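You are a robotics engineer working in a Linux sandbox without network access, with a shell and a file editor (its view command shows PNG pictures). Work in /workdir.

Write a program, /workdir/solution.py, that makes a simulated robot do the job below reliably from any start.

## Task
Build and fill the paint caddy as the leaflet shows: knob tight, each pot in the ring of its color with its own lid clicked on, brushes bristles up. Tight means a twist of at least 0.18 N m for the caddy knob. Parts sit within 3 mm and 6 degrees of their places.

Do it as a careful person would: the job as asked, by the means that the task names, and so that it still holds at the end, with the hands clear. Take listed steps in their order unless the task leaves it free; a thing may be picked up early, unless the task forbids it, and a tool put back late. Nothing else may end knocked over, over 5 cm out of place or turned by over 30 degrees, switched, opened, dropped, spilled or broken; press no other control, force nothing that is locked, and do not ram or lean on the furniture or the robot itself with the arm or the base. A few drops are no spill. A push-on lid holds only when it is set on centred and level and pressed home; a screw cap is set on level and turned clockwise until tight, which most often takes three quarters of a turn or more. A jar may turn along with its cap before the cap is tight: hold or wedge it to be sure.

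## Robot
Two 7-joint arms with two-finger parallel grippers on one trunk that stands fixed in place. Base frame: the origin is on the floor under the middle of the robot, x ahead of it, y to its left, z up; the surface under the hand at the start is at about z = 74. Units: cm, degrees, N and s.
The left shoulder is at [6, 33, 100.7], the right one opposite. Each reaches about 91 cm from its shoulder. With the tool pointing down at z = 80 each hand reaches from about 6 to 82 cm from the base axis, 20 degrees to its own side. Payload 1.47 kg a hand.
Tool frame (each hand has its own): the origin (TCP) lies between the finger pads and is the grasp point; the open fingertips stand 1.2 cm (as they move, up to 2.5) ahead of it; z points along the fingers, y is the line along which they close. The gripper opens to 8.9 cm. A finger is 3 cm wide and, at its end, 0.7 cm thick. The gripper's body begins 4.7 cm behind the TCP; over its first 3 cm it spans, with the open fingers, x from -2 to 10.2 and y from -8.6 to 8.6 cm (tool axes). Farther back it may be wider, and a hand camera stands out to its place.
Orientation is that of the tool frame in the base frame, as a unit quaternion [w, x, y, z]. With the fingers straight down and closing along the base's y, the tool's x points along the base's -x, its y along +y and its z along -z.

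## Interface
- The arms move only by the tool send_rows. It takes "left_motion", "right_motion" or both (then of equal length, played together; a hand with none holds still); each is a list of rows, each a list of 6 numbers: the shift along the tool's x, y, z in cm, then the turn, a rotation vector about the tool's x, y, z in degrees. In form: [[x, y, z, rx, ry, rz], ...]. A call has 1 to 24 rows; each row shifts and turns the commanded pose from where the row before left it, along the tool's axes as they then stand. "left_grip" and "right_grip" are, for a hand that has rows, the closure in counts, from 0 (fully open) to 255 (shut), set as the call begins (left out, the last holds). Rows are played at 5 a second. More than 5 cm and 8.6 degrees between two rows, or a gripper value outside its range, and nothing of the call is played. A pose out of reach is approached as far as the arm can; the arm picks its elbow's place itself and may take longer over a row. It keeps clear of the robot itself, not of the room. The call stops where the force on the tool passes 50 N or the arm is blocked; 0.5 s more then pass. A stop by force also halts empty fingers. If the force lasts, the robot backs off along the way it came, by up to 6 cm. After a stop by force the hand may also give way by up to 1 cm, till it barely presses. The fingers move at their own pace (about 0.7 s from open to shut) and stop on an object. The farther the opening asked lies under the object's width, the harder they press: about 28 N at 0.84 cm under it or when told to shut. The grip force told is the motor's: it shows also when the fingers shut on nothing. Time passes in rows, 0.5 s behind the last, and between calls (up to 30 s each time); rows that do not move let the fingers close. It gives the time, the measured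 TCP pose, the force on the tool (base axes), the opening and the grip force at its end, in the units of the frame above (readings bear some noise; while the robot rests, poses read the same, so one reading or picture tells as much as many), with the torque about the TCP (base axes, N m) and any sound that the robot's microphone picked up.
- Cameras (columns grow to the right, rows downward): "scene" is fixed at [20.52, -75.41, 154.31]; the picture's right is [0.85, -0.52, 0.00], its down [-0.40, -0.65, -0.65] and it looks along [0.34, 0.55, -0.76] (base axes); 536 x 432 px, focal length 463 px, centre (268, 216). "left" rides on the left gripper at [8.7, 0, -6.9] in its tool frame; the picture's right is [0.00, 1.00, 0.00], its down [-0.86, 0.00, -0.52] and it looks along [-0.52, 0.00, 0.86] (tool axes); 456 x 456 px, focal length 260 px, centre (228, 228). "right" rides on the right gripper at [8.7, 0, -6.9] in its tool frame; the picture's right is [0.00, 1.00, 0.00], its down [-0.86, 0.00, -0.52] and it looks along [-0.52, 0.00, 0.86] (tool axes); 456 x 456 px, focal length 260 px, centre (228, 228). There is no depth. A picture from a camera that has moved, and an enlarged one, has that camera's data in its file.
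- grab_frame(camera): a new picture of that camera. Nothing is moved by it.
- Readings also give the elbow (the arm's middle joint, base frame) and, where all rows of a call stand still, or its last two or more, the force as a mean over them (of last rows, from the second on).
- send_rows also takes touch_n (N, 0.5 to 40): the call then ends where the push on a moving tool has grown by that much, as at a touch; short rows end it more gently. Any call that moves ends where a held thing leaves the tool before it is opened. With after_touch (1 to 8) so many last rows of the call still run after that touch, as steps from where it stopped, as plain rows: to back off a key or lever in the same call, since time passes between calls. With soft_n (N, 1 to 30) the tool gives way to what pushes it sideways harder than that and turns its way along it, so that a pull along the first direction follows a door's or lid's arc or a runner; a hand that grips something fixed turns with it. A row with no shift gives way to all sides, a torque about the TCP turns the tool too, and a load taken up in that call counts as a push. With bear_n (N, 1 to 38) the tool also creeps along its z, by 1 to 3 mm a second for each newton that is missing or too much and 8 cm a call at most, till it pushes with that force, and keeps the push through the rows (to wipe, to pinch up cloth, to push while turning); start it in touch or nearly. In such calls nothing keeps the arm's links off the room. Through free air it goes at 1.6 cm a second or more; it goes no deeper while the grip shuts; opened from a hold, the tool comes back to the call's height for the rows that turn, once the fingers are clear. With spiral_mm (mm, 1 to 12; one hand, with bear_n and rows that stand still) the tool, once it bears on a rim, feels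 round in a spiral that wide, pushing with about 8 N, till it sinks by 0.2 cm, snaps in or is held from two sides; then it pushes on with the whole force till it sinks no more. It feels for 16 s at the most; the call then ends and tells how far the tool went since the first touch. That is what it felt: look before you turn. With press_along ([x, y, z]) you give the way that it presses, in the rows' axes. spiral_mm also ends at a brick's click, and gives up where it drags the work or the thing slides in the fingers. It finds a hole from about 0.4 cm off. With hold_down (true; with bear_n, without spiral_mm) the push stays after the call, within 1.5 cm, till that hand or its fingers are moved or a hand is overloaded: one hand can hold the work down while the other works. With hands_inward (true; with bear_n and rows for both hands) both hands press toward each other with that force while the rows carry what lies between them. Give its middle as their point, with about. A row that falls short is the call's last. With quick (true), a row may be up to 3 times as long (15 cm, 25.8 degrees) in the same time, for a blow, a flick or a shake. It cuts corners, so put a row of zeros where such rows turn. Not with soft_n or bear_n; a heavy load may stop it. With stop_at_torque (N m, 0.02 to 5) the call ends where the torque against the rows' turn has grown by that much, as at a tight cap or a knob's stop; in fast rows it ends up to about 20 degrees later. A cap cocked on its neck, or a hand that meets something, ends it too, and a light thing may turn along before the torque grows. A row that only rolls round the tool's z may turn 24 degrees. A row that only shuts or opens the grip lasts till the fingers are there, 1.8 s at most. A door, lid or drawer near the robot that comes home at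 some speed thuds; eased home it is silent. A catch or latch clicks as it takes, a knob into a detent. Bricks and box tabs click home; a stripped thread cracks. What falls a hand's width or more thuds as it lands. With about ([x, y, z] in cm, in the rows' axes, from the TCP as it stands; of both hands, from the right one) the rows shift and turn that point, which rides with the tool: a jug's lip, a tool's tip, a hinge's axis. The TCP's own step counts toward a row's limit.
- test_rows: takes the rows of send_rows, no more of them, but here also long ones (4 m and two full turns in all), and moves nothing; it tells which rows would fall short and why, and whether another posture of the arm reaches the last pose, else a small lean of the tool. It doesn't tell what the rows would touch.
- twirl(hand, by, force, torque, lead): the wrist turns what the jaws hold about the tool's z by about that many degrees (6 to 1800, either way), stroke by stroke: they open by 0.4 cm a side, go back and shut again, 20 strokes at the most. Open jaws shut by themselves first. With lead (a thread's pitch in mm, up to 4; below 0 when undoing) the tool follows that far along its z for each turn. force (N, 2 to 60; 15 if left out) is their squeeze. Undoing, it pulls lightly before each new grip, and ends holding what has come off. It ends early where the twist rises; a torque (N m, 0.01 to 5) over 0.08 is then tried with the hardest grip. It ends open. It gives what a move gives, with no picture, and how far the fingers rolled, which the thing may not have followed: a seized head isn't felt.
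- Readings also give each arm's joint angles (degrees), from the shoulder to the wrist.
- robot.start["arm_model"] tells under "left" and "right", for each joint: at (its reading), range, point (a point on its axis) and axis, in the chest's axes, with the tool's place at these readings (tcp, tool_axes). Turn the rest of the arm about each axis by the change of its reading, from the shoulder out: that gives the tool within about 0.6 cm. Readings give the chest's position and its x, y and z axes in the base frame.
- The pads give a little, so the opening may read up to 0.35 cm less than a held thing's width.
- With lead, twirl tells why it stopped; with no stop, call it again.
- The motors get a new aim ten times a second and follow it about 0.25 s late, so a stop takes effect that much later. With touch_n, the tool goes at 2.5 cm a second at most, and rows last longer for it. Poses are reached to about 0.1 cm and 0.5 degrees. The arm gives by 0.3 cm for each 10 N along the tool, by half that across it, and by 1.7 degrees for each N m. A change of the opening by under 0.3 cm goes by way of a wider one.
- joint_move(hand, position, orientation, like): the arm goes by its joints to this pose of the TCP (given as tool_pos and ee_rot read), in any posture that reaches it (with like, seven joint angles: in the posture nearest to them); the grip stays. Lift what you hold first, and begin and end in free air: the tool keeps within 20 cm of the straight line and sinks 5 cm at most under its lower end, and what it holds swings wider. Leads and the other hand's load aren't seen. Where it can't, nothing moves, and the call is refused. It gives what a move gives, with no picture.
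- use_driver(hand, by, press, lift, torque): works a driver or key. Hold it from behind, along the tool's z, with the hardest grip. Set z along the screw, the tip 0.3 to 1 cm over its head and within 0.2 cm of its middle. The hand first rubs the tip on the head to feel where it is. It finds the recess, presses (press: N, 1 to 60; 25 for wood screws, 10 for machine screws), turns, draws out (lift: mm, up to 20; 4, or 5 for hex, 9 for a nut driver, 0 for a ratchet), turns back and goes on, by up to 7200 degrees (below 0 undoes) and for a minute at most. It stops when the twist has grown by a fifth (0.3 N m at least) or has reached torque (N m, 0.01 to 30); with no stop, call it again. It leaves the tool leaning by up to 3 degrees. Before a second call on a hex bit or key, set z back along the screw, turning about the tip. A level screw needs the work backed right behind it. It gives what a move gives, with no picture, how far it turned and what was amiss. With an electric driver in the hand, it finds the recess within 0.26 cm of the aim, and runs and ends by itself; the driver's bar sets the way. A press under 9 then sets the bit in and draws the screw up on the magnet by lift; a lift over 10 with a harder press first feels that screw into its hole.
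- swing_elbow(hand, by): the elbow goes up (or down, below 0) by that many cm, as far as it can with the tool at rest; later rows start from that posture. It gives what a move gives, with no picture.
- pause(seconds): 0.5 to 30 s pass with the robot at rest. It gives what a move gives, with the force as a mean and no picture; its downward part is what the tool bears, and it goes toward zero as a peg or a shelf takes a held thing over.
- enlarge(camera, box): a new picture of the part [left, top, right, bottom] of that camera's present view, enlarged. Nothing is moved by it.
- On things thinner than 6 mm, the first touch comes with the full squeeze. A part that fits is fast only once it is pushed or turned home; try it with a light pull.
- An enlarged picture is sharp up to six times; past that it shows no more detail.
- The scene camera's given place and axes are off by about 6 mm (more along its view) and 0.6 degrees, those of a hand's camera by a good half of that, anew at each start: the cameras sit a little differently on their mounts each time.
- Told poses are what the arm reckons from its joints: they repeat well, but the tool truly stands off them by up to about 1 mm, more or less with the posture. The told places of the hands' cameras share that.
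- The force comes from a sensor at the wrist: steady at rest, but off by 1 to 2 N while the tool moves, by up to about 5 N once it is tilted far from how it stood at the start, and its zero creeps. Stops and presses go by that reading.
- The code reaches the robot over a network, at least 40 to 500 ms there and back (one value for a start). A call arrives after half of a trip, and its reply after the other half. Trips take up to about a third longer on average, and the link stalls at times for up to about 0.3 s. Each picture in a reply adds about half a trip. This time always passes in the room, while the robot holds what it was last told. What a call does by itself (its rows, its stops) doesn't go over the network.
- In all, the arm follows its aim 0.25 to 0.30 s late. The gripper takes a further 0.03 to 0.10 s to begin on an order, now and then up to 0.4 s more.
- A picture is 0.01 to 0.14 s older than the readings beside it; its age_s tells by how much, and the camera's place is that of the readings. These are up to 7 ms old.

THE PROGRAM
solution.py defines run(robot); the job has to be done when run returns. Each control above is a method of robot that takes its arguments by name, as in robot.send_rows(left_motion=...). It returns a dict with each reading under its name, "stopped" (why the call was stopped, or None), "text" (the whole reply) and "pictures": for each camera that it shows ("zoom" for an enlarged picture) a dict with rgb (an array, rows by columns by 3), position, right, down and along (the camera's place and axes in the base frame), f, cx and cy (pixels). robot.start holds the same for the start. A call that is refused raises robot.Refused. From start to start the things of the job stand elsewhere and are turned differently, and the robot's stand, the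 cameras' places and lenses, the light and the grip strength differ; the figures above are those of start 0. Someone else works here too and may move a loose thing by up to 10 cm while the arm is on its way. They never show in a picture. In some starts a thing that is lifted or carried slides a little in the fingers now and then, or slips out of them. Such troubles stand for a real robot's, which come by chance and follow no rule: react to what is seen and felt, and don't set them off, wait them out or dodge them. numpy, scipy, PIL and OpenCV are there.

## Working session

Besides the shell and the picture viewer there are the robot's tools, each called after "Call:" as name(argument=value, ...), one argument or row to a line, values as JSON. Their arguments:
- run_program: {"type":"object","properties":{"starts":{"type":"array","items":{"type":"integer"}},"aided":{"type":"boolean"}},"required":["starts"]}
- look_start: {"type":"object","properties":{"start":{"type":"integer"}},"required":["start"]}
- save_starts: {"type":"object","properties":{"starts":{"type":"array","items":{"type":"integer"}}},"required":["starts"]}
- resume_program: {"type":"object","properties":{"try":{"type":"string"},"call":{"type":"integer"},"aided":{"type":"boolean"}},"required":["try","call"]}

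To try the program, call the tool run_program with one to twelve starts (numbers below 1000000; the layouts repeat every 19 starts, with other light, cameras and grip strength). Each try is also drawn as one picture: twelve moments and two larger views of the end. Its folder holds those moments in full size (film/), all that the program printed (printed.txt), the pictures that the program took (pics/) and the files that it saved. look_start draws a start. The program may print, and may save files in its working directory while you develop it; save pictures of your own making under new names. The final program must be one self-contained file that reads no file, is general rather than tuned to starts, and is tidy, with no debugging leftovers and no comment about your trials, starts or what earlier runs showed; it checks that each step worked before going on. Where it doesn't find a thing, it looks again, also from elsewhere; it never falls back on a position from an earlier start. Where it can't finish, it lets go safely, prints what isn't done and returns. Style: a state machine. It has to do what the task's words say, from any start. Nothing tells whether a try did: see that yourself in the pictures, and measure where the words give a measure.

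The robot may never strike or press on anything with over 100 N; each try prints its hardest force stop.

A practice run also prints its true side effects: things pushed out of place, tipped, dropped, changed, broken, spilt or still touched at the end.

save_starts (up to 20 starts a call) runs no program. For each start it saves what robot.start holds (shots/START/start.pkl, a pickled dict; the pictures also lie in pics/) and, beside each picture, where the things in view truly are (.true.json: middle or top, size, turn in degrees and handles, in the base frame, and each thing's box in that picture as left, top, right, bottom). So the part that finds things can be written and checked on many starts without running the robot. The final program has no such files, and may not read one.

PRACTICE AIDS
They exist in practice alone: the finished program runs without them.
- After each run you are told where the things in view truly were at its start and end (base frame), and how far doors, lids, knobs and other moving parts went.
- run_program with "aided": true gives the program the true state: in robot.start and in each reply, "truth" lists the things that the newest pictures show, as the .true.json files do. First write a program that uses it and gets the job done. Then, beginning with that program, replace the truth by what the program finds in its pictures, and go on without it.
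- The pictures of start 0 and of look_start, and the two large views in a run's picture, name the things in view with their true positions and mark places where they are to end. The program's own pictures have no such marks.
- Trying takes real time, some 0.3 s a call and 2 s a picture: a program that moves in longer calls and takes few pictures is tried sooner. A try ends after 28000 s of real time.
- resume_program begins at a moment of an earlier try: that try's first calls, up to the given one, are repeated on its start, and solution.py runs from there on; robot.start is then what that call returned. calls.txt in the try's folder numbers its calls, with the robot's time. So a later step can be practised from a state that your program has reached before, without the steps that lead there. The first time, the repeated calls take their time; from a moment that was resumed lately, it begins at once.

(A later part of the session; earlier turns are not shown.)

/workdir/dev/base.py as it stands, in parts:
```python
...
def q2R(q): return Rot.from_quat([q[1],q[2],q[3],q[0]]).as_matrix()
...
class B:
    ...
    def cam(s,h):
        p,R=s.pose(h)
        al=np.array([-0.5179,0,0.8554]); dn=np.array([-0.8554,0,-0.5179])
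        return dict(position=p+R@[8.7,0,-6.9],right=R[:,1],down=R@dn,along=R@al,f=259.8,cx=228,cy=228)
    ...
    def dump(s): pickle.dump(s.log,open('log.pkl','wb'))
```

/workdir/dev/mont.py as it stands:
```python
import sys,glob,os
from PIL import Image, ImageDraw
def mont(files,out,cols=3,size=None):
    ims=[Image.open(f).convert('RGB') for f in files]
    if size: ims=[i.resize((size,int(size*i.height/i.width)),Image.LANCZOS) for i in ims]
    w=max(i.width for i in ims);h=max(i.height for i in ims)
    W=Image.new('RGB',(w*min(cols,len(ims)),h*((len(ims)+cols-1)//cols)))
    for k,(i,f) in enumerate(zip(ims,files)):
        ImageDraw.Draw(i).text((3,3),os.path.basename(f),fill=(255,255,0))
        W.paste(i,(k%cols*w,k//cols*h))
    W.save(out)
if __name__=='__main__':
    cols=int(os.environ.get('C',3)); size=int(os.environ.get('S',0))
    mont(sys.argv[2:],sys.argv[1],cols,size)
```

```bash
cd /workdir; d=runs/005_start12; head -60 $d/printed.txt | grep -v '^zoom'; python3 dev/mont.py /tmp/a.png $d/z_base*.png $d/z_full.png;  python3 dev/mont.py /tmp/b.png $d/z_side*.png; python3 dev/mont.py /tmp/c.png $d/z_grip{0,120,200,side}.png $d/z_own{0,120,200,255}.png $d/z_sc.png
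```

```text
move left [ 40.  40. 105.] err [ 0.01  0.05 -0.03] ang 0.23 t=2.2 real 1.4 stop=None F=[0.4, 0.0, 0.1] open=8.88 pics=[] J=[30.4, -31.8, -32.6, 127.4, -16.6, 80.5, -175.4]
move right [50.06 -9.2  94.76] err [-0.06 -0.02 -0.02] ang 0.23 t=4.5 real 1.1 stop=None F=[-0.2, -0.1, -0.1] open=8.88 pics=[] J=[137.3, -30.7, -97.1, 110.2, -32.8, 69.3, -128.0]
zero [-0.013  0.01  -0.042] [-0.001, 0.0, 1.0, 0.0] 5.6
zero [-0.013  0.01  -0.042] [-0.001, 0.0, 1.0, 0.0] 6.7
zero [-0.013  0.01  -0.042] [-0.001, 0.0, 1.0, 0.0] 7.7
move right [50.06 -9.2  94.76] err [ 0.06 -0.07  0.09] ang 0.11 t=8.6 real 0.5 stop=None F=[-0.1, 0.1, 0.1] open=8.88 pics=[] J=[137.4, -30.8, -97.2, 109.9, -32.8, 69.4, -128.1]
move right [50.06 -9.2  94.76] err [-0.02  0.01 -0.04] ang 0.41 t=9.5 real 0.5 stop=None F=[-0.1, 0.0, 0.0] open=8.88 pics=[] J=[137.4, -30.5, -97.1, 110.4, -33.1, 69.0, -127.7]
move right [50.06 -9.2  94.76] err [-0.01  0.   -0.04] ang 0.11 t=10.4 real 0.6 stop=None F=[-0.1, -0.3, 0.0] open=8.88 pics=[] J=[137.4, -30.9, -97.2, 110.1, -32.9, 69.2, -128.0]
pause [-0.013  0.    -0.042] [-0.001, 0.0, 1.0, 0.0] 12.0
move right [50.06 -9.2  94.76] err [-0.02  0.02  0.09] ang 0.11 t=12.8 real 1.2 stop=None F=[-0.2, 0.1, -0.3] open=8.88 pics=[] J=[137.4, -30.8, -97.1, 110.0, -32.8, 69.3, -128.0]
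pause [-0.023  0.02   0.078]
move right [60.28 -9.2  99.67] err [-2.3  -0.06 -1.17] ang 7.05 t=16.4 real 1.3 stop=None F=[-0.3, 0.2, 0.3] open=8.88 pics=[] J=[175.1, -59.7, -109.1, 46.0, -39.8, 115.8, -136.5]
pause [-2.29672609 -0.05       -1.13586115]
move right [ 53.48 -15.12  94.76] err [-0.05 -0.07  0.04] ang 0.26 t=20.7 real 1.5 stop=None F=[0.0, 0.3, -0.1] open=8.88 pics=[] J=[135.7, -74.6, -73.2, 104.6, -70.4, 101.5, -175.3]
pause [-0.0215     -0.06898431  0.028     ]
move right [53.48 -3.28 94.76] err [-0.04  0.05  0.02] ang 0.28 t=26.4 real 2.5 stop=None F=[0.5, -0.2, -0.2] open=8.88 pics=[] J=[154.3, -59.6, -88.8, 92.4, -59.4, 89.9, -53.2]
pause [-0.0515      0.07898431  0.038     ]
move right [58.64 -6.19 95.66] err [-0.01 -0.05 -0.01] ang 0.22 t=30.7 real 1.5 stop=None F=[0.1, 0.2, -0.2] open=8.88 pics=[] J=[145.5, -55.9, -92.1, 95.1, -55.9, 75.2, -1.2]
pause [-0.01757175 -0.01956255  0.01580435]
move right [53.49 -9.8  95.67] err [-0.   -0.05 -0.01] ang 0.06 t=34.8 real 1.5 stop=None F=[0.1, 0.1, -1.1] open=8.88 pics=[] J=[118.3, -38.5, -80.6, 128.3, -72.3, 50.1, 66.8]
pause [-0.00258062 -0.05918003 -0.01686863]
move right [58.09 -2.47 94.76] err [ 0.07  0.02 -0.01] ang 0.38 t=39.4 real 1.6 stop=None F=[0.2, 0.0, -0.1] open=8.88 pics=[] J=[162.8, -57.0, -98.5, 79.8, -56.0, 88.5, -20.7]
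pause [ 0.02276741  0.06686939 -0.002     ]
move right [50.98 -5.78 94.76] err [-0.03 -0.04  0.02] ang 0.49 t=43.8 real 1.6 stop=None F=[0.3, -0.1, 0.1] open=8.88 pics=[] J=[146.5, -61.7, -82.8, 101.4, -61.2, 90.8, -80.3]
pause [-0.03898431 -0.0085     -0.002     ]
grab full 0.9
move right [ 42. -25. 100.] err [-0.11  0.    0.11] ang 0.26 t=48.4 real 1.5 stop=None F=[-0.3, -0.2, -0.1] open=8.88 pics=[] J=[111.9, -78.9, -55.3, 125.4, -59.0, 110.1, -143.5]
move right [ 44. -17.  84.] err [ 0.08  0.   -0.05] ang 0.45 t=50.2 real 1.3 stop=None F=[0.6, 0.0, -1.6] open=8.88 pics=[] J=[88.2, -96.5, -97.2, 162.6, -130.6, 61.5, -131.6]
grab side0 1.5
move right [ 50. -33.  86.] err [-0.01 -0.07  0.06] ang 0.21 t=53.5 real 1.4 stop=None F=[-0.2, 0.6, -1.7] open=8.88 pics=[] J=[74.3, -96.7, -90.3, 159.3, -130.0, 69.7, -121.5]
grab side1 1.0
```

View /tmp/a.png

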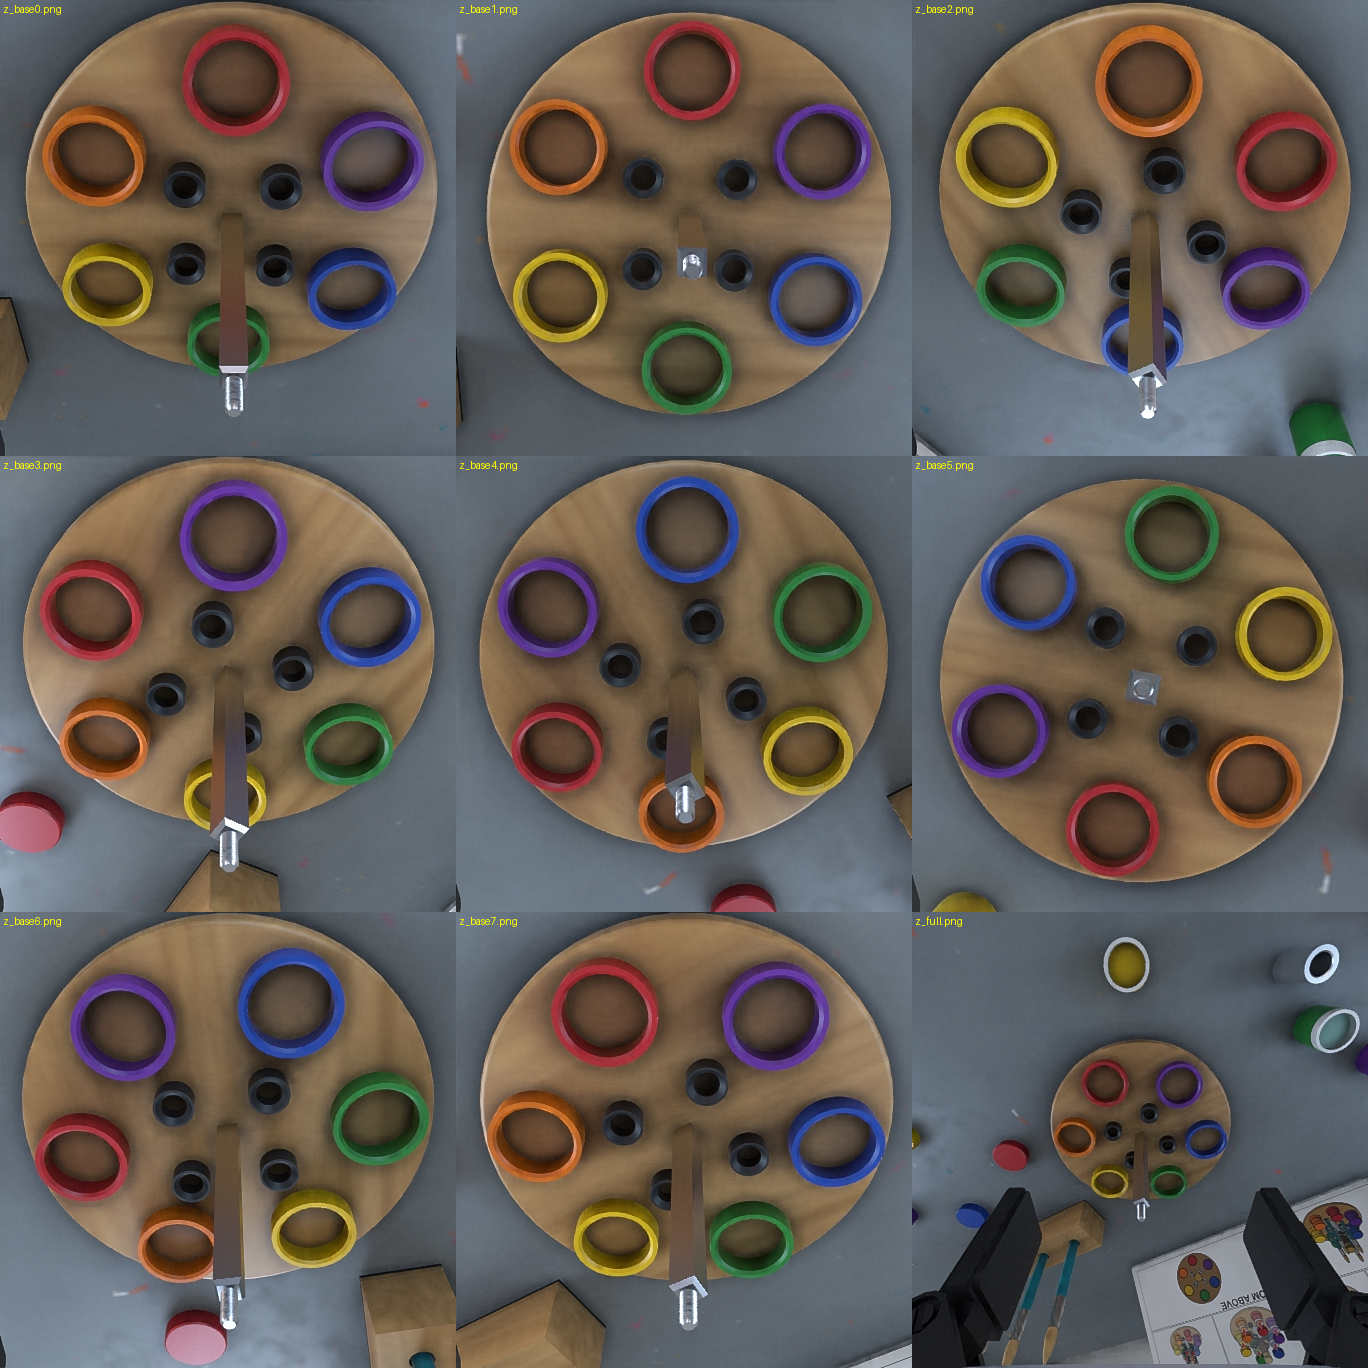

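View /tmp/b.png

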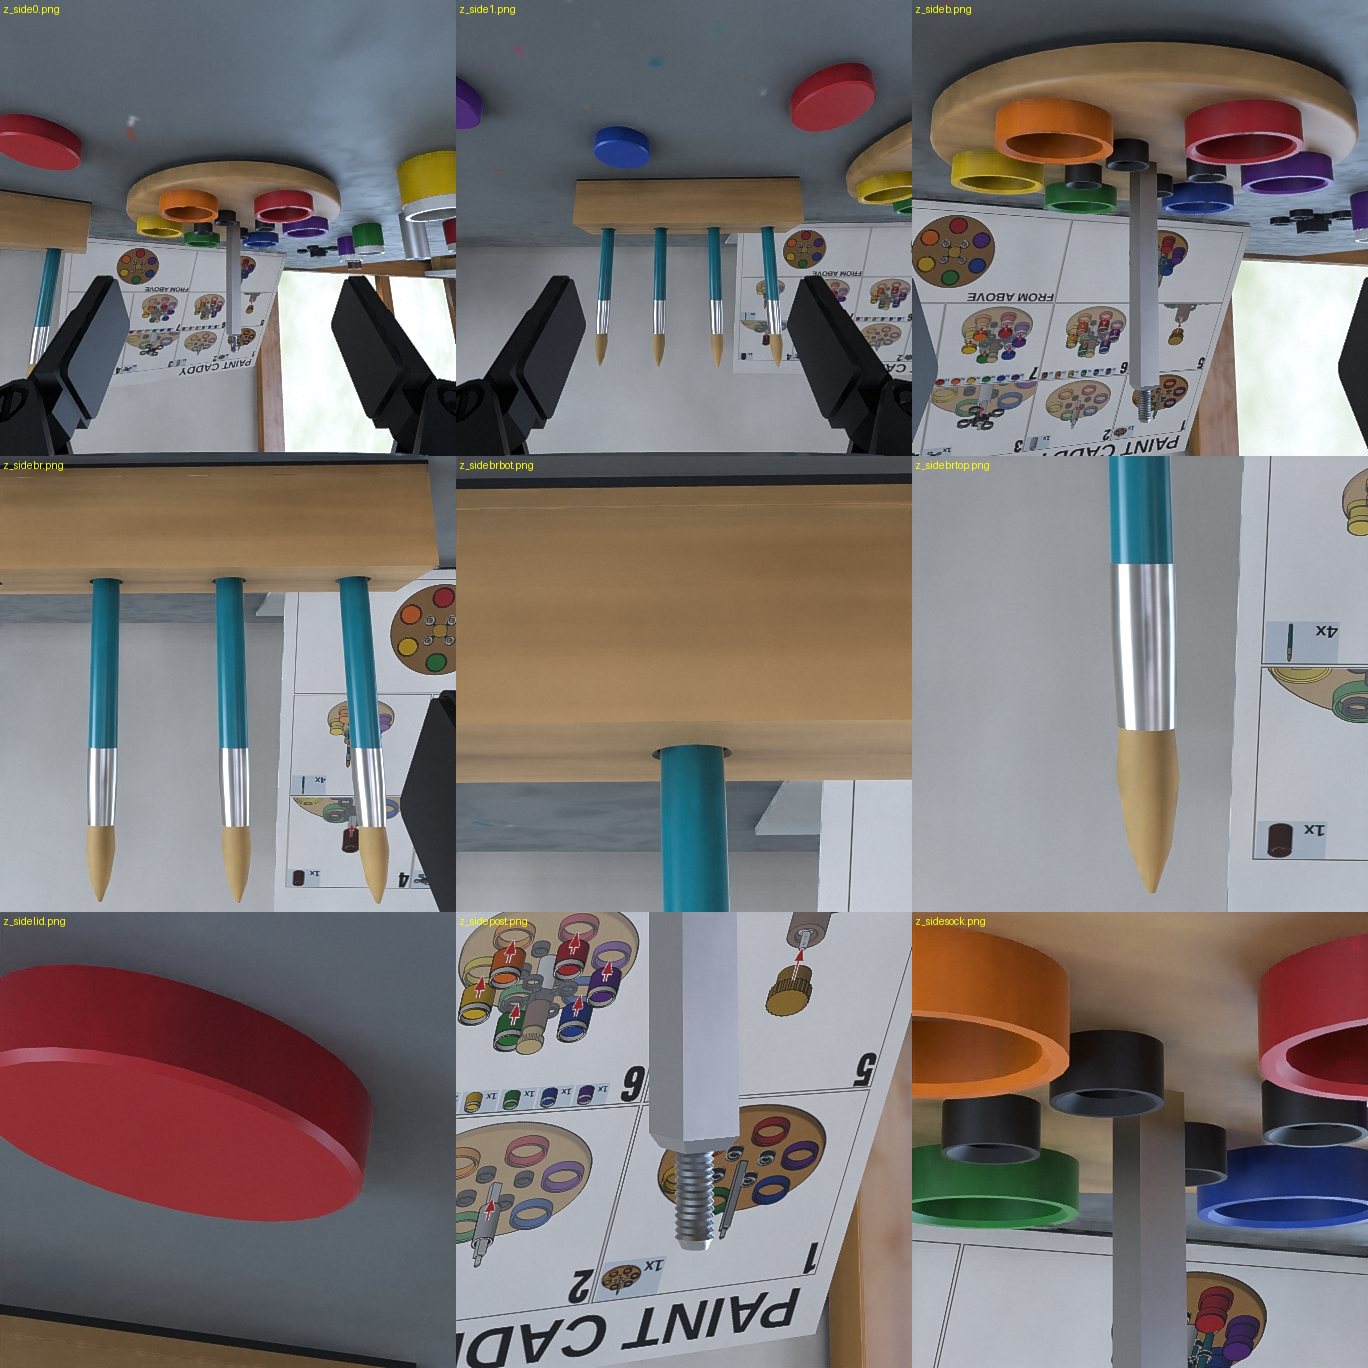

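View /tmp/c.png

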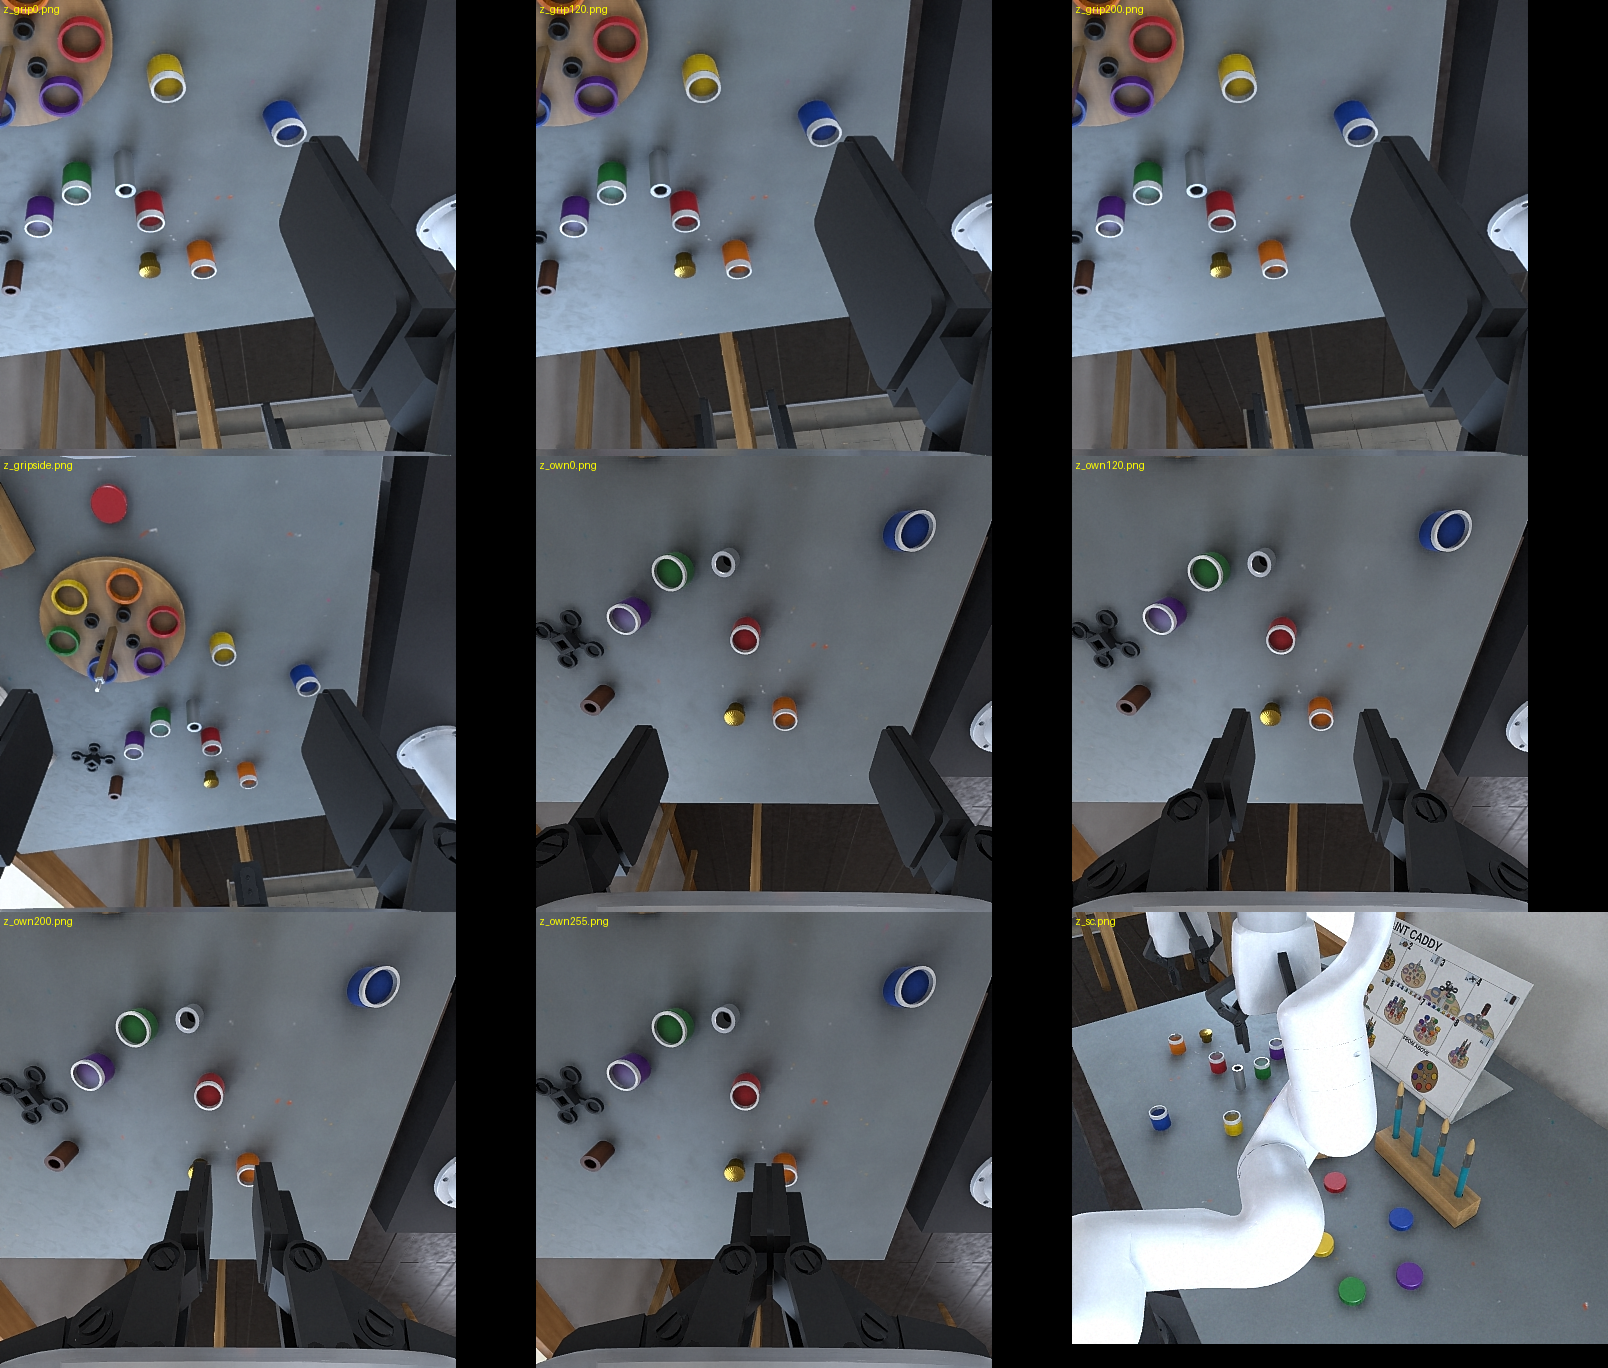

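```bash
cd /workdir; python3 - <<'E'
import pickle,numpy as np,sys
sys.path.insert(0,'dev')
from base import *
for s in range(19):
    st=pickle.load(open(f'shots/{s}/start.pkl','rb'))
    o=[]
    for h in('left','right'):
        p=np.array(st[h+'_tool_pos']);R=q2R(st[h+'_ee_rot']);c=st['pictures'][h]
        o+= [np.round(R.T@(c['position']-p),2),np.round(R.T@c['along'],3),np.round(R.T@c['right'],3)]
    print(s,*o,st['left_joint angles'],st['right_joint angles'])
L=pickle.load(open('runs/005_start12/log.pkl','rb'))
for d in L:
    if d['cam']=='right':
        st=d['st'];p=np.array(st['right_tool_pos']);R=q2R(st['right_ee_rot'])
        print(d['name'],np.round(R.T@(d['position']-p),2),np.round(R.T@d['along'],4),np.round(R.T@d['right'],4),d['f'],d['cx'],d['cy'],d['age_s'])
E
```

```text
0 [ 8.54 -0.11 -7.03] [-0.518 -0.     0.855] [-0.001  1.    -0.   ] [ 8.77 -0.   -6.88] [-0.518 -0.     0.856] [-0.001  1.     0.   ] [39.3, -16.4, -14.7, 121.5, -4.3, 74.3, -153.7] [83.6, -18.5, -52.1, 123.4, -15.5, 68.9, -141.7]
1 [ 8.73  0.15 -7.  ] [-0.516 -0.     0.857] [-0.002  1.    -0.001] [ 8.59 -0.04 -6.92] [-0.516 -0.     0.857] [-0.001  1.    -0.   ] [38.3, -18.9, -15.6, 126.7, -5.3, 71.6, -154.8] [82.4, -24.3, -49.5, 119.9, -18.6, 77.1, -140.0]
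2 [ 8.77 -0.03 -6.99] [-0.517  0.002  0.856] [ 0.002  1.    -0.001] [ 8.64  0.04 -6.91] [-0.517  0.001  0.856] [-0.     1.    -0.001] [27.2, -6.7, 1.8, 111.9, 0.2, 74.8, -151.0] [75.8, -40.4, -41.7, 120.7, -25.6, 91.5, -139.1]
3 [ 8.74 -0.12 -7.  ] [-0.517  0.     0.856] [-0.  1. -0.] [ 8.7   0.09 -6.92] [-0.516 -0.002  0.857] [-0.001  1.     0.002] [39.9, -12.9, -1.6, 111.2, -0.4, 81.8, -141.5] [73.0, -45.5, -40.1, 124.1, -27.2, 93.1, -139.3]
4 [ 8.77 -0.12 -7.01] [-0.516  0.001  0.856] [ 0.     1.    -0.001] [ 8.69  0.1  -6.9 ] [-0.517 -0.001  0.856] [-0.  1.  0.] [69.1, -25.0, -45.6, 118.9, -17.7, 79.5, -150.4] [42.7, -7.6, -13.1, 113.6, -1.8, 73.8, -149.9]
5 [ 8.77  0.02 -6.97] [-0.517  0.001  0.856] [ 0.     1.    -0.001] [ 8.6   0.02 -6.9 ] [-0.516  0.     0.856] [-0.  1. -0.] [36.8, -22.0, -14.8, 116.4, -5.5, 84.9, -156.4] [52.2, -17.1, -13.7, 112.9, -4.0, 83.7, -140.5]
6 [ 8.74 -0.06 -7.01] [-0.515 -0.001  0.857] [-0.001  1.     0.   ] [ 8.67  0.08 -6.92] [-0.516  0.001  0.857] [-0.002  1.    -0.002] [22.9, 1.0, 6.0, 105.1, -0.1, 73.7, -151.0] [86.3, -49.3, -53.5, 126.6, -37.6, 88.6, -133.9]
7 [ 8.73 -0.15 -6.98] [-0.516  0.002  0.857] [ 0.     1.    -0.002] [ 8.72  0.08 -6.89] [-0.516  0.001  0.857] [ 0.     1.    -0.001] [56.0, -26.8, -19.5, 120.8, -8.7, 84.7, -140.6] [29.2, -5.0, 1.0, 111.4, 0.1, 73.6, -149.9]
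8 [ 8.59  0.06 -6.98] [-0.516 -0.     0.857] [-0.001  1.    -0.001] [ 8.69 -0.07 -6.92] [-0.516 -0.001  0.856] [0.    1.    0.001] [82.9, -46.2, -44.2, 120.5, -30.5, 95.3, -134.2] [25.7, -3.9, 5.3, 108.9, 0.4, 74.9, -149.2]
9 [ 8.58 -0.15 -7.02] [-0.516 -0.     0.857] [0. 1. 0.] [ 8.73  0.04 -6.91] [-0.515  0.     0.857] [-0.001  1.    -0.001] [37.8, -21.7, -16.4, 128.4, -6.4, 72.7, -155.6] [61.6, -22.5, -22.7, 119.4, -8.6, 81.6, -138.5]
10 [ 8.55 -0.   -7.  ] [-0.516  0.     0.857] [-0.001  1.    -0.001] [ 8.69 -0.07 -6.93] [-0.515  0.     0.857] [-0.  1. -0.] [52.1, -9.4, -22.7, 116.3, -3.8, 72.4, -149.2] [58.6, -26.8, -21.3, 120.8, -9.4, 84.6, -139.6]
11 [ 8.59  0.07 -6.99] [-0.518  0.     0.856] [ 0.  1. -0.] [ 8.66 -0.06 -6.91] [-0.518  0.001  0.855] [ 0.001  1.    -0.   ] [84.4, -37.4, -47.4, 118.6, -26.6, 88.9, -135.8] [30.0, -5.8, -0.4, 114.0, 0.0, 71.9, -150.4]
12 [ 8.84  0.11 -7.  ] [-0.516 -0.001  0.857] [-0.     1.     0.002] [ 8.6   0.01 -6.91] [-0.516 -0.002  0.857] [-0.     1.     0.002] [27.0, -6.6, 1.7, 115.8, 0.2, 70.8, -151.3] [90.5, -43.5, -53.7, 111.5, -33.8, 96.5, -138.5]
13 [ 8.81 -0.07 -7.01] [-0.517 -0.     0.856] [0.001 1.    0.001] [ 8.64  0.09 -6.94] [-0.516  0.001  0.857] [ 0.001  1.    -0.001] [39.4, -14.7, -14.1, 120.6, -3.7, 73.8, -153.1] [74.7, -41.2, -43.6, 127.2, -27.1, 85.7, -138.6]
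14 [ 8.56 -0.08 -6.96] [-0.516  0.001  0.856] [ 0.001  1.    -0.   ] [ 8.62 -0.03 -6.71] [-0.517  0.002  0.856] [ 0.001  1.    -0.001] [36.3, -25.5, -16.2, 125.6, -7.0, 79.1, -157.0] [59.3, -23.8, -21.1, 117.8, -8.4, 84.5, -139.3]
15 [ 8.81  0.02 -7.03] [-0.518  0.002  0.855] [ 0.001  1.    -0.002] [ 8.6   0.05 -6.92] [-0.519  0.001  0.855] [ 0.     1.    -0.001] [37.7, -21.4, -15.7, 123.7, -5.8, 77.0, -155.6] [82.2, -25.5, -50.6, 124.0, -20.2, 73.8, -139.6]
16 [ 8.54  0.1  -7.02] [-0.519  0.001  0.855] [-0.001  1.    -0.001] [ 8.68 -0.1  -6.9 ] [-0.518  0.     0.855] [-0.     1.    -0.001] [77.2, -36.9, -44.4, 123.0, -25.0, 85.6, -138.8] [27.0, -3.6, 4.2, 108.5, 0.3, 75.2, -149.0]
17 [ 8.71 -0.15 -6.98] [-0.517 -0.002  0.856] [-0.003  1.    -0.   ] [ 8.73  0.09 -6.92] [-0.516 -0.002  0.856] [-0.003  1.     0.001] [40.2, -10.1, -12.7, 119.6, -2.3, 70.3, -151.5] [79.2, -33.4, -47.7, 126.0, -24.6, 78.8, -138.5]
18 [ 8.68  0.09 -7.  ] [-0.517  0.001  0.856] [ 0.     1.    -0.001] [ 8.64 -0.06 -6.9 ] [-0.517  0.     0.856] [-0.001  1.    -0.001] [61.5, -27.2, -23.4, 121.1, -10.5, 84.5, -138.5] [83.1, -21.8, -50.1, 119.4, -17.2, 75.6, -140.7]
base0 [ 8.56 -0.01 -6.9 ] [-5.157e-01 -1.000e-04  8.568e-01] [9.e-04 1.e+00 7.e-04] 595.4 229.1 229.1 0.048
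post0 [ 8.56 -0.01 -6.9 ] [-5.157e-01 -1.000e-04  8.568e-01] [9.e-04 1.e+00 7.e-04] 1558.9 234.0 -168.0 0.038
sock0 [ 8.56 -0.01 -6.9 ] [-5.157e-01 -1.000e-04  8.568e-01] [9.e-04 1.e+00 8.e-04] 1518.9 233.8 228.0 0.052
base1 [ 8.59  0.02 -6.92] [-0.5148 -0.0026  0.8573] [-9.0e-04  1.0e+00  2.5e-03] 643.9 230.5 237.9 0.031
post1 [ 8.59  0.02 -6.91] [-0.5147 -0.0026  0.8573] [-8.0e-04  1.0e+00  2.5e-03] 1558.9 228.0 156.0 0.045
sock1 [ 8.59  0.02 -6.91] [-0.5147 -0.0026  0.8573] [-8.0e-04  1.0e+00  2.5e-03] 1558.9 234.0 252.0 0.035
base2 [ 8.59 -0.07 -6.91] [-0.5153  0.0017  0.857 ] [ 0.0013  0.9999 -0.0012] 595.4 229.1 226.9 0.035
post2 [ 8.59 -0.07 -6.91] [-0.5152  0.0018  0.857 ] [ 0.0013  0.9999 -0.0012] 1558.9 228.0 -174.0 0.026
sock2 [ 8.59 -0.07 -6.9 ] [-0.5153  0.0018  0.857 ] [ 0.0013  0.9999 -0.0013] 1518.9 228.0 228.0 0.03
base3 [ 8.63  0.07 -6.88] [-5.183e-01 -1.000e-04  8.553e-01] [0.0024 1.     0.0016] 595.4 228.0 226.9 0.049
post3 [ 8.63  0.07 -6.88] [-5.182e-01 -2.000e-04  8.552e-01] [0.0024 1.     0.0016] 1558.9 228.0 -180.0 0.02
sock3 [ 8.64  0.06 -6.88] [-5.183e-01 -1.000e-04  8.553e-01] [0.0024 1.     0.0016] 1518.9 228.0 225.1 0.043
base4 [ 8.73  0.09 -6.87] [-5.191e-01 -5.000e-04  8.548e-01] [0.0016 1.     0.0015] 595.4 229.1 226.9 0.04
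post4 [ 8.73  0.09 -6.87] [-5.191e-01 -5.000e-04  8.548e-01] [0.0016 1.     0.0015] 1558.9 234.0 -66.0 0.044
sock4 [ 8.73  0.09 -6.87] [-5.191e-01 -5.000e-04  8.548e-01] [0.0016 1.     0.0015] 1518.9 233.8 228.0 0.024
base5 [ 8.75 -0.01 -6.86] [-0.5186  0.001   0.8551] [ 8.e-04  1.e+00 -9.e-04] 592.4 231.4 230.3 0.024
post5 [ 8.75 -0.01 -6.86] [-0.5186  0.001   0.8551] [ 7.e-04  1.e+00 -8.e-04] 1558.9 234.0 216.0 0.028
sock5 [ 8.75 -0.01 -6.86] [-0.5186  0.0011  0.8551] [ 8.e-04  1.e+00 -9.e-04] 1518.9 233.8 233.8 0.042
base6 [ 8.71  0.08 -6.93] [-5.190e-01 -4.000e-04  8.548e-01] [0.0011 1.0001 0.0012] 595.4 230.3 226.9 0.019
post6 [ 8.71  0.09 -6.93] [-5.189e-01 -5.000e-04  8.548e-01] [1.0000e-03 1.0001e+00 1.2000e-03] 1558.9 234.0 -180.0 0.046
sock6 [ 8.71  0.09 -6.93] [-5.189e-01 -5.000e-04  8.548e-01] [1.0000e-03 1.0001e+00 1.2000e-03] 1518.9 233.8 228.0 0.027
base7 [ 8.57  0.06 -6.9 ] [-0.5149 -0.0015  0.8572] [9.0000e-04 1.0001e+00 2.3000e-03] 595.4 229.1 231.4 0.024
post7 [ 8.57  0.06 -6.9 ] [-0.5149 -0.0015  0.8573] [9.0e-04 1.0e+00 2.3e-03] 1558.9 228.0 -168.0 0.038
sock7 [ 8.58  0.05 -6.9 ] [-0.5149 -0.0015  0.8573] [9.0e-04 1.0e+00 2.3e-03] 1518.9 228.0 233.8 0.028
full [ 8.57  0.06 -6.9 ] [-0.5148 -0.0015  0.8573] [9.0e-04 1.0e+00 2.3e-03] 259.8 228.0 228.0 0.052
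side0 [ 8.65 -0.03 -6.85] [-0.5156  0.0016  0.8568] [ 1.8e-03  1.0e+00 -8.0e-04] 259.8 228.0 228.0 0.024
sideb [ 8.65 -0.02 -6.84] [-0.5162  0.002   0.8565] [ 0.0017  1.     -0.0013] 517.4 221.0 175.2 0.027
sidepost [ 8.66 -0.02 -6.83] [-0.5164  0.0021  0.8564] [ 0.0017  1.     -0.0014] 1558.9 204.0 -408.0 0.021
sidesock [ 8.66 -0.02 -6.83] [-0.5163  0.002   0.8564] [ 0.0017  1.     -0.0014] 1361.8 209.7 214.9 0.025
sidelid [ 8.66 -0.03 -6.83] [-0.5163  0.0019  0.8565] [ 0.0016  1.     -0.0012] 1173.0 1029.4 568.9 0.029
side1 [ 8.63  0.06 -6.84] [-5.167e-01  7.000e-04  8.562e-01] [1.6e-03 1.0e+00 1.0e-04] 259.8 228.0 228.0 0.049
sidebr [ 8.64  0.08 -6.84] [-0.5166  0.001   0.8563] [2.2e-03 1.0e+00 2.0e-04] 604.5 160.5 123.3 0.03
sidebrtop [ 8.65  0.08 -6.83] [-0.5164  0.001   0.8563] [2.5e-03 1.0e+00 3.0e-04] 1287.8 74.3 -252.8 0.044
sidebrbot [ 8.65  0.08 -6.83] [-0.5164  0.001   0.8563] [2.3e-03 1.0e+00 3.0e-04] 1410.4 76.0 293.1 0.034
grip0 [ 8.64 -0.08 -6.92] [-5.151e-01 -8.000e-04  8.571e-01] [-1.3e-03  1.0e+00  1.0e-04] 461.0 96.7 51.5 0.043
grip60 [ 8.63 -0.11 -6.92] [-0.5148  0.0023  0.8573] [ 2.0e-04  1.0e+00 -2.6e-03] 461.0 95.8 51.5 0.043
grip120 [ 8.64 -0.09 -6.92] [-5.151e-01 -1.000e-04  8.571e-01] [2.e-04 1.e+00 1.e-04] 461.0 95.8 51.5 0.026
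grip160 [ 8.64 -0.1  -6.91] [-5.151e-01 -1.000e-04  8.571e-01] [2.e-04 1.e+00 2.e-04] 461.0 95.8 51.5 0.033
grip200 [ 8.64 -0.1  -6.91] [-5.151e-01 -1.000e-04  8.571e-01] [1.e-04 1.e+00 2.e-04] 461.0 95.8 51.5 0.036
grip230 [ 8.64 -0.09 -6.92] [-5.151e-01 -1.000e-04  8.571e-01] [2.e-04 1.e+00 2.e-04] 461.0 95.8 51.5 0.046
grip255 [ 8.64 -0.1  -6.91] [-5.151e-01 -1.000e-04  8.571e-01] [2.e-04 1.e+00 1.e-04] 461.0 95.8 51.5 0.046
gripside [ 8.64 -0.1  -6.91] [-5.151e-01 -1.000e-04  8.571e-01] [2.e-04 1.e+00 2.e-04] 321.1 174.2 174.2 0.046
```

```bash
cd /workdir; cat > dev/meas.py <<'E'
import numpy as np, cv2, pickle, sys
from scipy.spatial.transform import Rotation as Rot
from scipy.optimize import least_squares
from scipy.ndimage import map_coordinates
sys.path.insert(0,'/workdir/dev')
from base import q2R
class V:
    def __init__(s,d):
        s.d=d; s.name=d.get('name'); s.rgb=d['rgb']; s.pos=np.array(d['position'],float)
        A=np.array([d['right'],d['down'],d['along']],float).T
        u,_,vt=np.linalg.svd(A); s.A=u@vt
        s.f,s.cx,s.cy=d['f'],d['cx'],d['cy']
        s.img=cv2.GaussianBlur(np.sqrt(s.rgb.astype(np.float32)/255),(0,0),0.9)
    def pose(s,c=None):
        if c is None: return s.pos,s.A
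        return s.pos+s.A@c[:3], s.A@Rot.from_rotvec(np.radians(c[3:])).as_matrix()
    def proj(s,P,c=None):
        p,A=s.pose(c); q=(P-p)@A
        return np.stack([s.cx-.5+s.f*q[:,0]/q[:,2],s.cy-.5+s.f*q[:,1]/q[:,2]],1)
    def ray(s,u,v,c=None):
        p,A=s.pose(c); return p,A@np.array([(u+.5-s.cx)/s.f,(v+.5-s.cy)/s.f,1])
    def at(s,u,v,z,c=None):
        p,d=s.ray(u,v,c); return p+d*(z-p[2])/d[2]
    def edges(s,uv,n,w):
        t=np.arange(-w-1,w+1.01,0.5)
        X=(uv[:,0,None]+n[:,0,None]*t).astype(np.float32);Y=(uv[:,1,None]+n[:,1,None]*t).astype(np.float32)
        pr=cv2.remap(s.img,X,Y,cv2.INTER_LINEAR,borderMode=cv2.BORDER_REPLICATE)
        g=np.linalg.norm(pr[:,2:]-pr[:,:-2],axis=2); t=t[1:-1]
        pk=(g[:,1:-1]>=g[:,:-2])&(g[:,1:-1]>g[:,2:])
        sc=np.where(pk,g[:,1:-1]*np.exp(-(t[1:-1]/w)**2),0)
        k=sc.argmax(1)+1; i=np.arange(len(k))
        a,b,c=g[i,k-1],g[i,k],g[i,k+1]
        off=t[k]+0.25*(a-c)/np.minimum(a-2*b+c,-1e-9)
        H,W=s.img.shape[:2]
        ok=(sc.max(1)>0.012)&(uv[:,0]>3)&(uv[:,0]<W-4)&(uv[:,1]>3)&(uv[:,1]<H-4)
        return off,ok
def circ(c,r,n=48,a0=0,a1=2*np.pi):
    a=a0+(np.arange(n)+.5)*(a1-a0)/n
    return np.array(c)+r*np.stack([np.cos(a),np.sin(a),0*a],1),np.stack([-np.sin(a),np.cos(a),0*a],1)
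def arc(c,r,cam,near=True,n=24,half=1.3):
    a=np.arctan2(cam[1]-c[1],cam[0]-c[0])+(0 if near else np.pi); return circ(c,r,n,a-half,a+half)
def seg(a,b,n=10):
    a=np.array(a,float);b=np.array(b,float); t=(np.arange(n)+.5)/n
    return a+(b-a)*t[:,None],np.tile((b-a)/np.linalg.norm(b-a),(n,1))
def sil(c,r0,z0,r1,z1,cam,n=10):
    d=np.array(cam[:2])-c[:2]; D=np.linalg.norm(d); a=np.arctan2(d[1],d[0]); out=[]
    for s in(1,-1):
        b=a+s*np.arccos(min(1,r0/D)); e=np.array([np.cos(b),np.sin(b)])
        out.append(seg([*(c[:2]+r0*e),z0],[*(c[:2]+r1*e),z1],n))
    return out
def cat(L): return np.concatenate([a for a,b in L]),np.concatenate([b for a,b in L])
def fit(model,x0,views,free=None,wins=(8,5,3,2,2),prior=None,verbose=True):
    """model(x(dict),view)->P,T,c"""
    x=dict(x0); free=free or list(x)
    for w in wins:
        obs=[]
        for v in views:
            P,T,c=model(x,v); uv=v.proj(P,c); t=v.proj(P+.01*T,c)-uv; t/=np.linalg.norm(t,axis=1)[:,None]; n=t[:,::-1]*[1,-1]
            off,ok=v.edges(uv,n,w); obs.append((uv+n*off[:,None],n,ok))
        def res(p):
            y=dict(x); y.update(zip(free,p)); r=[]
            for v,(q,n,ok) in zip(views,obs):
                P,T,c=model(y,v); r.append((((v.proj(P,c)-q)*n).sum(1))[ok])
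            if prior: r.append(np.array([(y[k]-m)/sg for k,(m,sg) in prior.items()]))
            return np.concatenate(r)
        s=least_squares(res,[x[k] for k in free],loss='soft_l1' if w>3 else 'cauchy',f_scale=max(.4,w/6),max_nfev=12)
        x.update(zip(free,s.x))
        if verbose: print(w,'med',np.median(abs(s.fun)).round(3),len(s.fun))
    return x
def draw(model,x,views,out,cols=3,k=1):
    ims=[]
    for v in views:
        P,T,c=model(x,v); im=cv2.resize(v.rgb,None,fx=k,fy=k,interpolation=cv2.INTER_CUBIC).copy()
        for u in (v.proj(P,c)+.5)*k-.5:
            if 0<=u[0]<im.shape[1]-1 and 0<=u[1]<im.shape[0]-1: im[int(round(u[1])),int(round(u[0]))]=(0,255,0) if k==1 else (0,255,0)
            if k>1: cv2.circle(im,(int(round(u[0])),int(round(u[1]))),1,(0,255,0),-1)
        ims.append(im)
    while len(ims)%cols: ims.append(0*ims[0])
    cv2.imwrite(out,np.vstack([np.hstack(ims[i:i+cols]) for i in range(0,len(ims),cols)])[:,:,::-1])
def load(run): return {d['name']:V(d) for d in pickle.load(open(f'/workdir/runs/{run}/log.pkl','rb'))}
def show(x): print({k:round(float(v),3) for k,v in x.items()})
E
cat > dev/m1.py <<'E'
from meas import *
D=load('005_start12')
def cal(x): return np.array([x[f'c{i}'] for i in range(6)])
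def model(x,v):
    c=cal(x); k=v.name[-1] if v.name[:4]!='side' else 's'
    C=np.array([x['x']+x.get('dx'+k,0),x['y']+x.get('dy'+k,0),x['z']+x.get('dz'+k,0)]); L=[]; cam=v.pos
    for i in range(6):
        a=np.radians(x['yaw']+30+60*i); p=C+[x['Rr']*np.cos(a),x['Rr']*np.sin(a),0]
        L+=[circ(p+[0,0,x['zr']],x['ro'],40)]
        L+=[arc(p+[0,0,x['zt']],x['ro'],cam,n=16)]
        L+=[arc(p+[0,0,x['zr']-x['ch']],x['ri'],cam,False,n=16)]
    for i in range(4):
        a=np.radians(x['yaw']+45+90*i); p=C+[x['Rs']*np.cos(a),x['Rs']*np.sin(a),0]
        L+=[arc(p+[0,0,x['zs']],x['so'],cam,False,n=16),arc(p+[0,0,x['zt']],x['so'],cam,n=16)]
    L+=[arc(C+[0,0,x['zb']],x['Rb'],cam,False,n=60)]
    return *cat(L),c
x=dict(x=56.9,y=-9.2,z=74,yaw=-91,Rr=7.4,ro=2.25,ri=1.9,ch=.15,zr=2.9,zt=1.7,Rs=3.15,so=1,zs=2.8,zb=1.6,Rb=10.15,**{f'c{i}':0 for i in range(6)})
vs=[D[f'base{i}'] for i in range(8)]
x=fit(model,x,vs,free=[k for k in x if k not in('z','ch','ri')],wins=(12,10,8,5,3,2,2));show(x)
draw(model,x,vs+[D['sideb']],'/tmp/a.png')
pickle.dump(x,open('/tmp/x.pkl','wb'))
E
cd dev; time python3 m1.py
```

```text
12 med 2.011 4900
10 med 2.097 4895
8 med 1.584 4883
5 med 0.714 4859
3 med 0.415 4620
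2 med 0.376 4344
2 med 0.372 4346
{'x': 56.852, 'y': -9.166, 'z': 74.0, 'yaw': -91.345, 'Rr': 7.308, 'ro': 1.843, 'ri': 1.9, 'ch': 0.15, 'zr': 2.876, 'zt': 1.118, 'Rs': 3.031, 'so': 0.68, 'zs': 3.217, 'zb': 1.609, 'Rb': 10.201, 'c0': -0.166, 'c1': 0.241, 'c2': 0.376, 'c3': 0.036, 'c4': 0.156, 'c5': 0.242}
real	0m6.108s
user	0m10.149s
sys	0m0.303s
```

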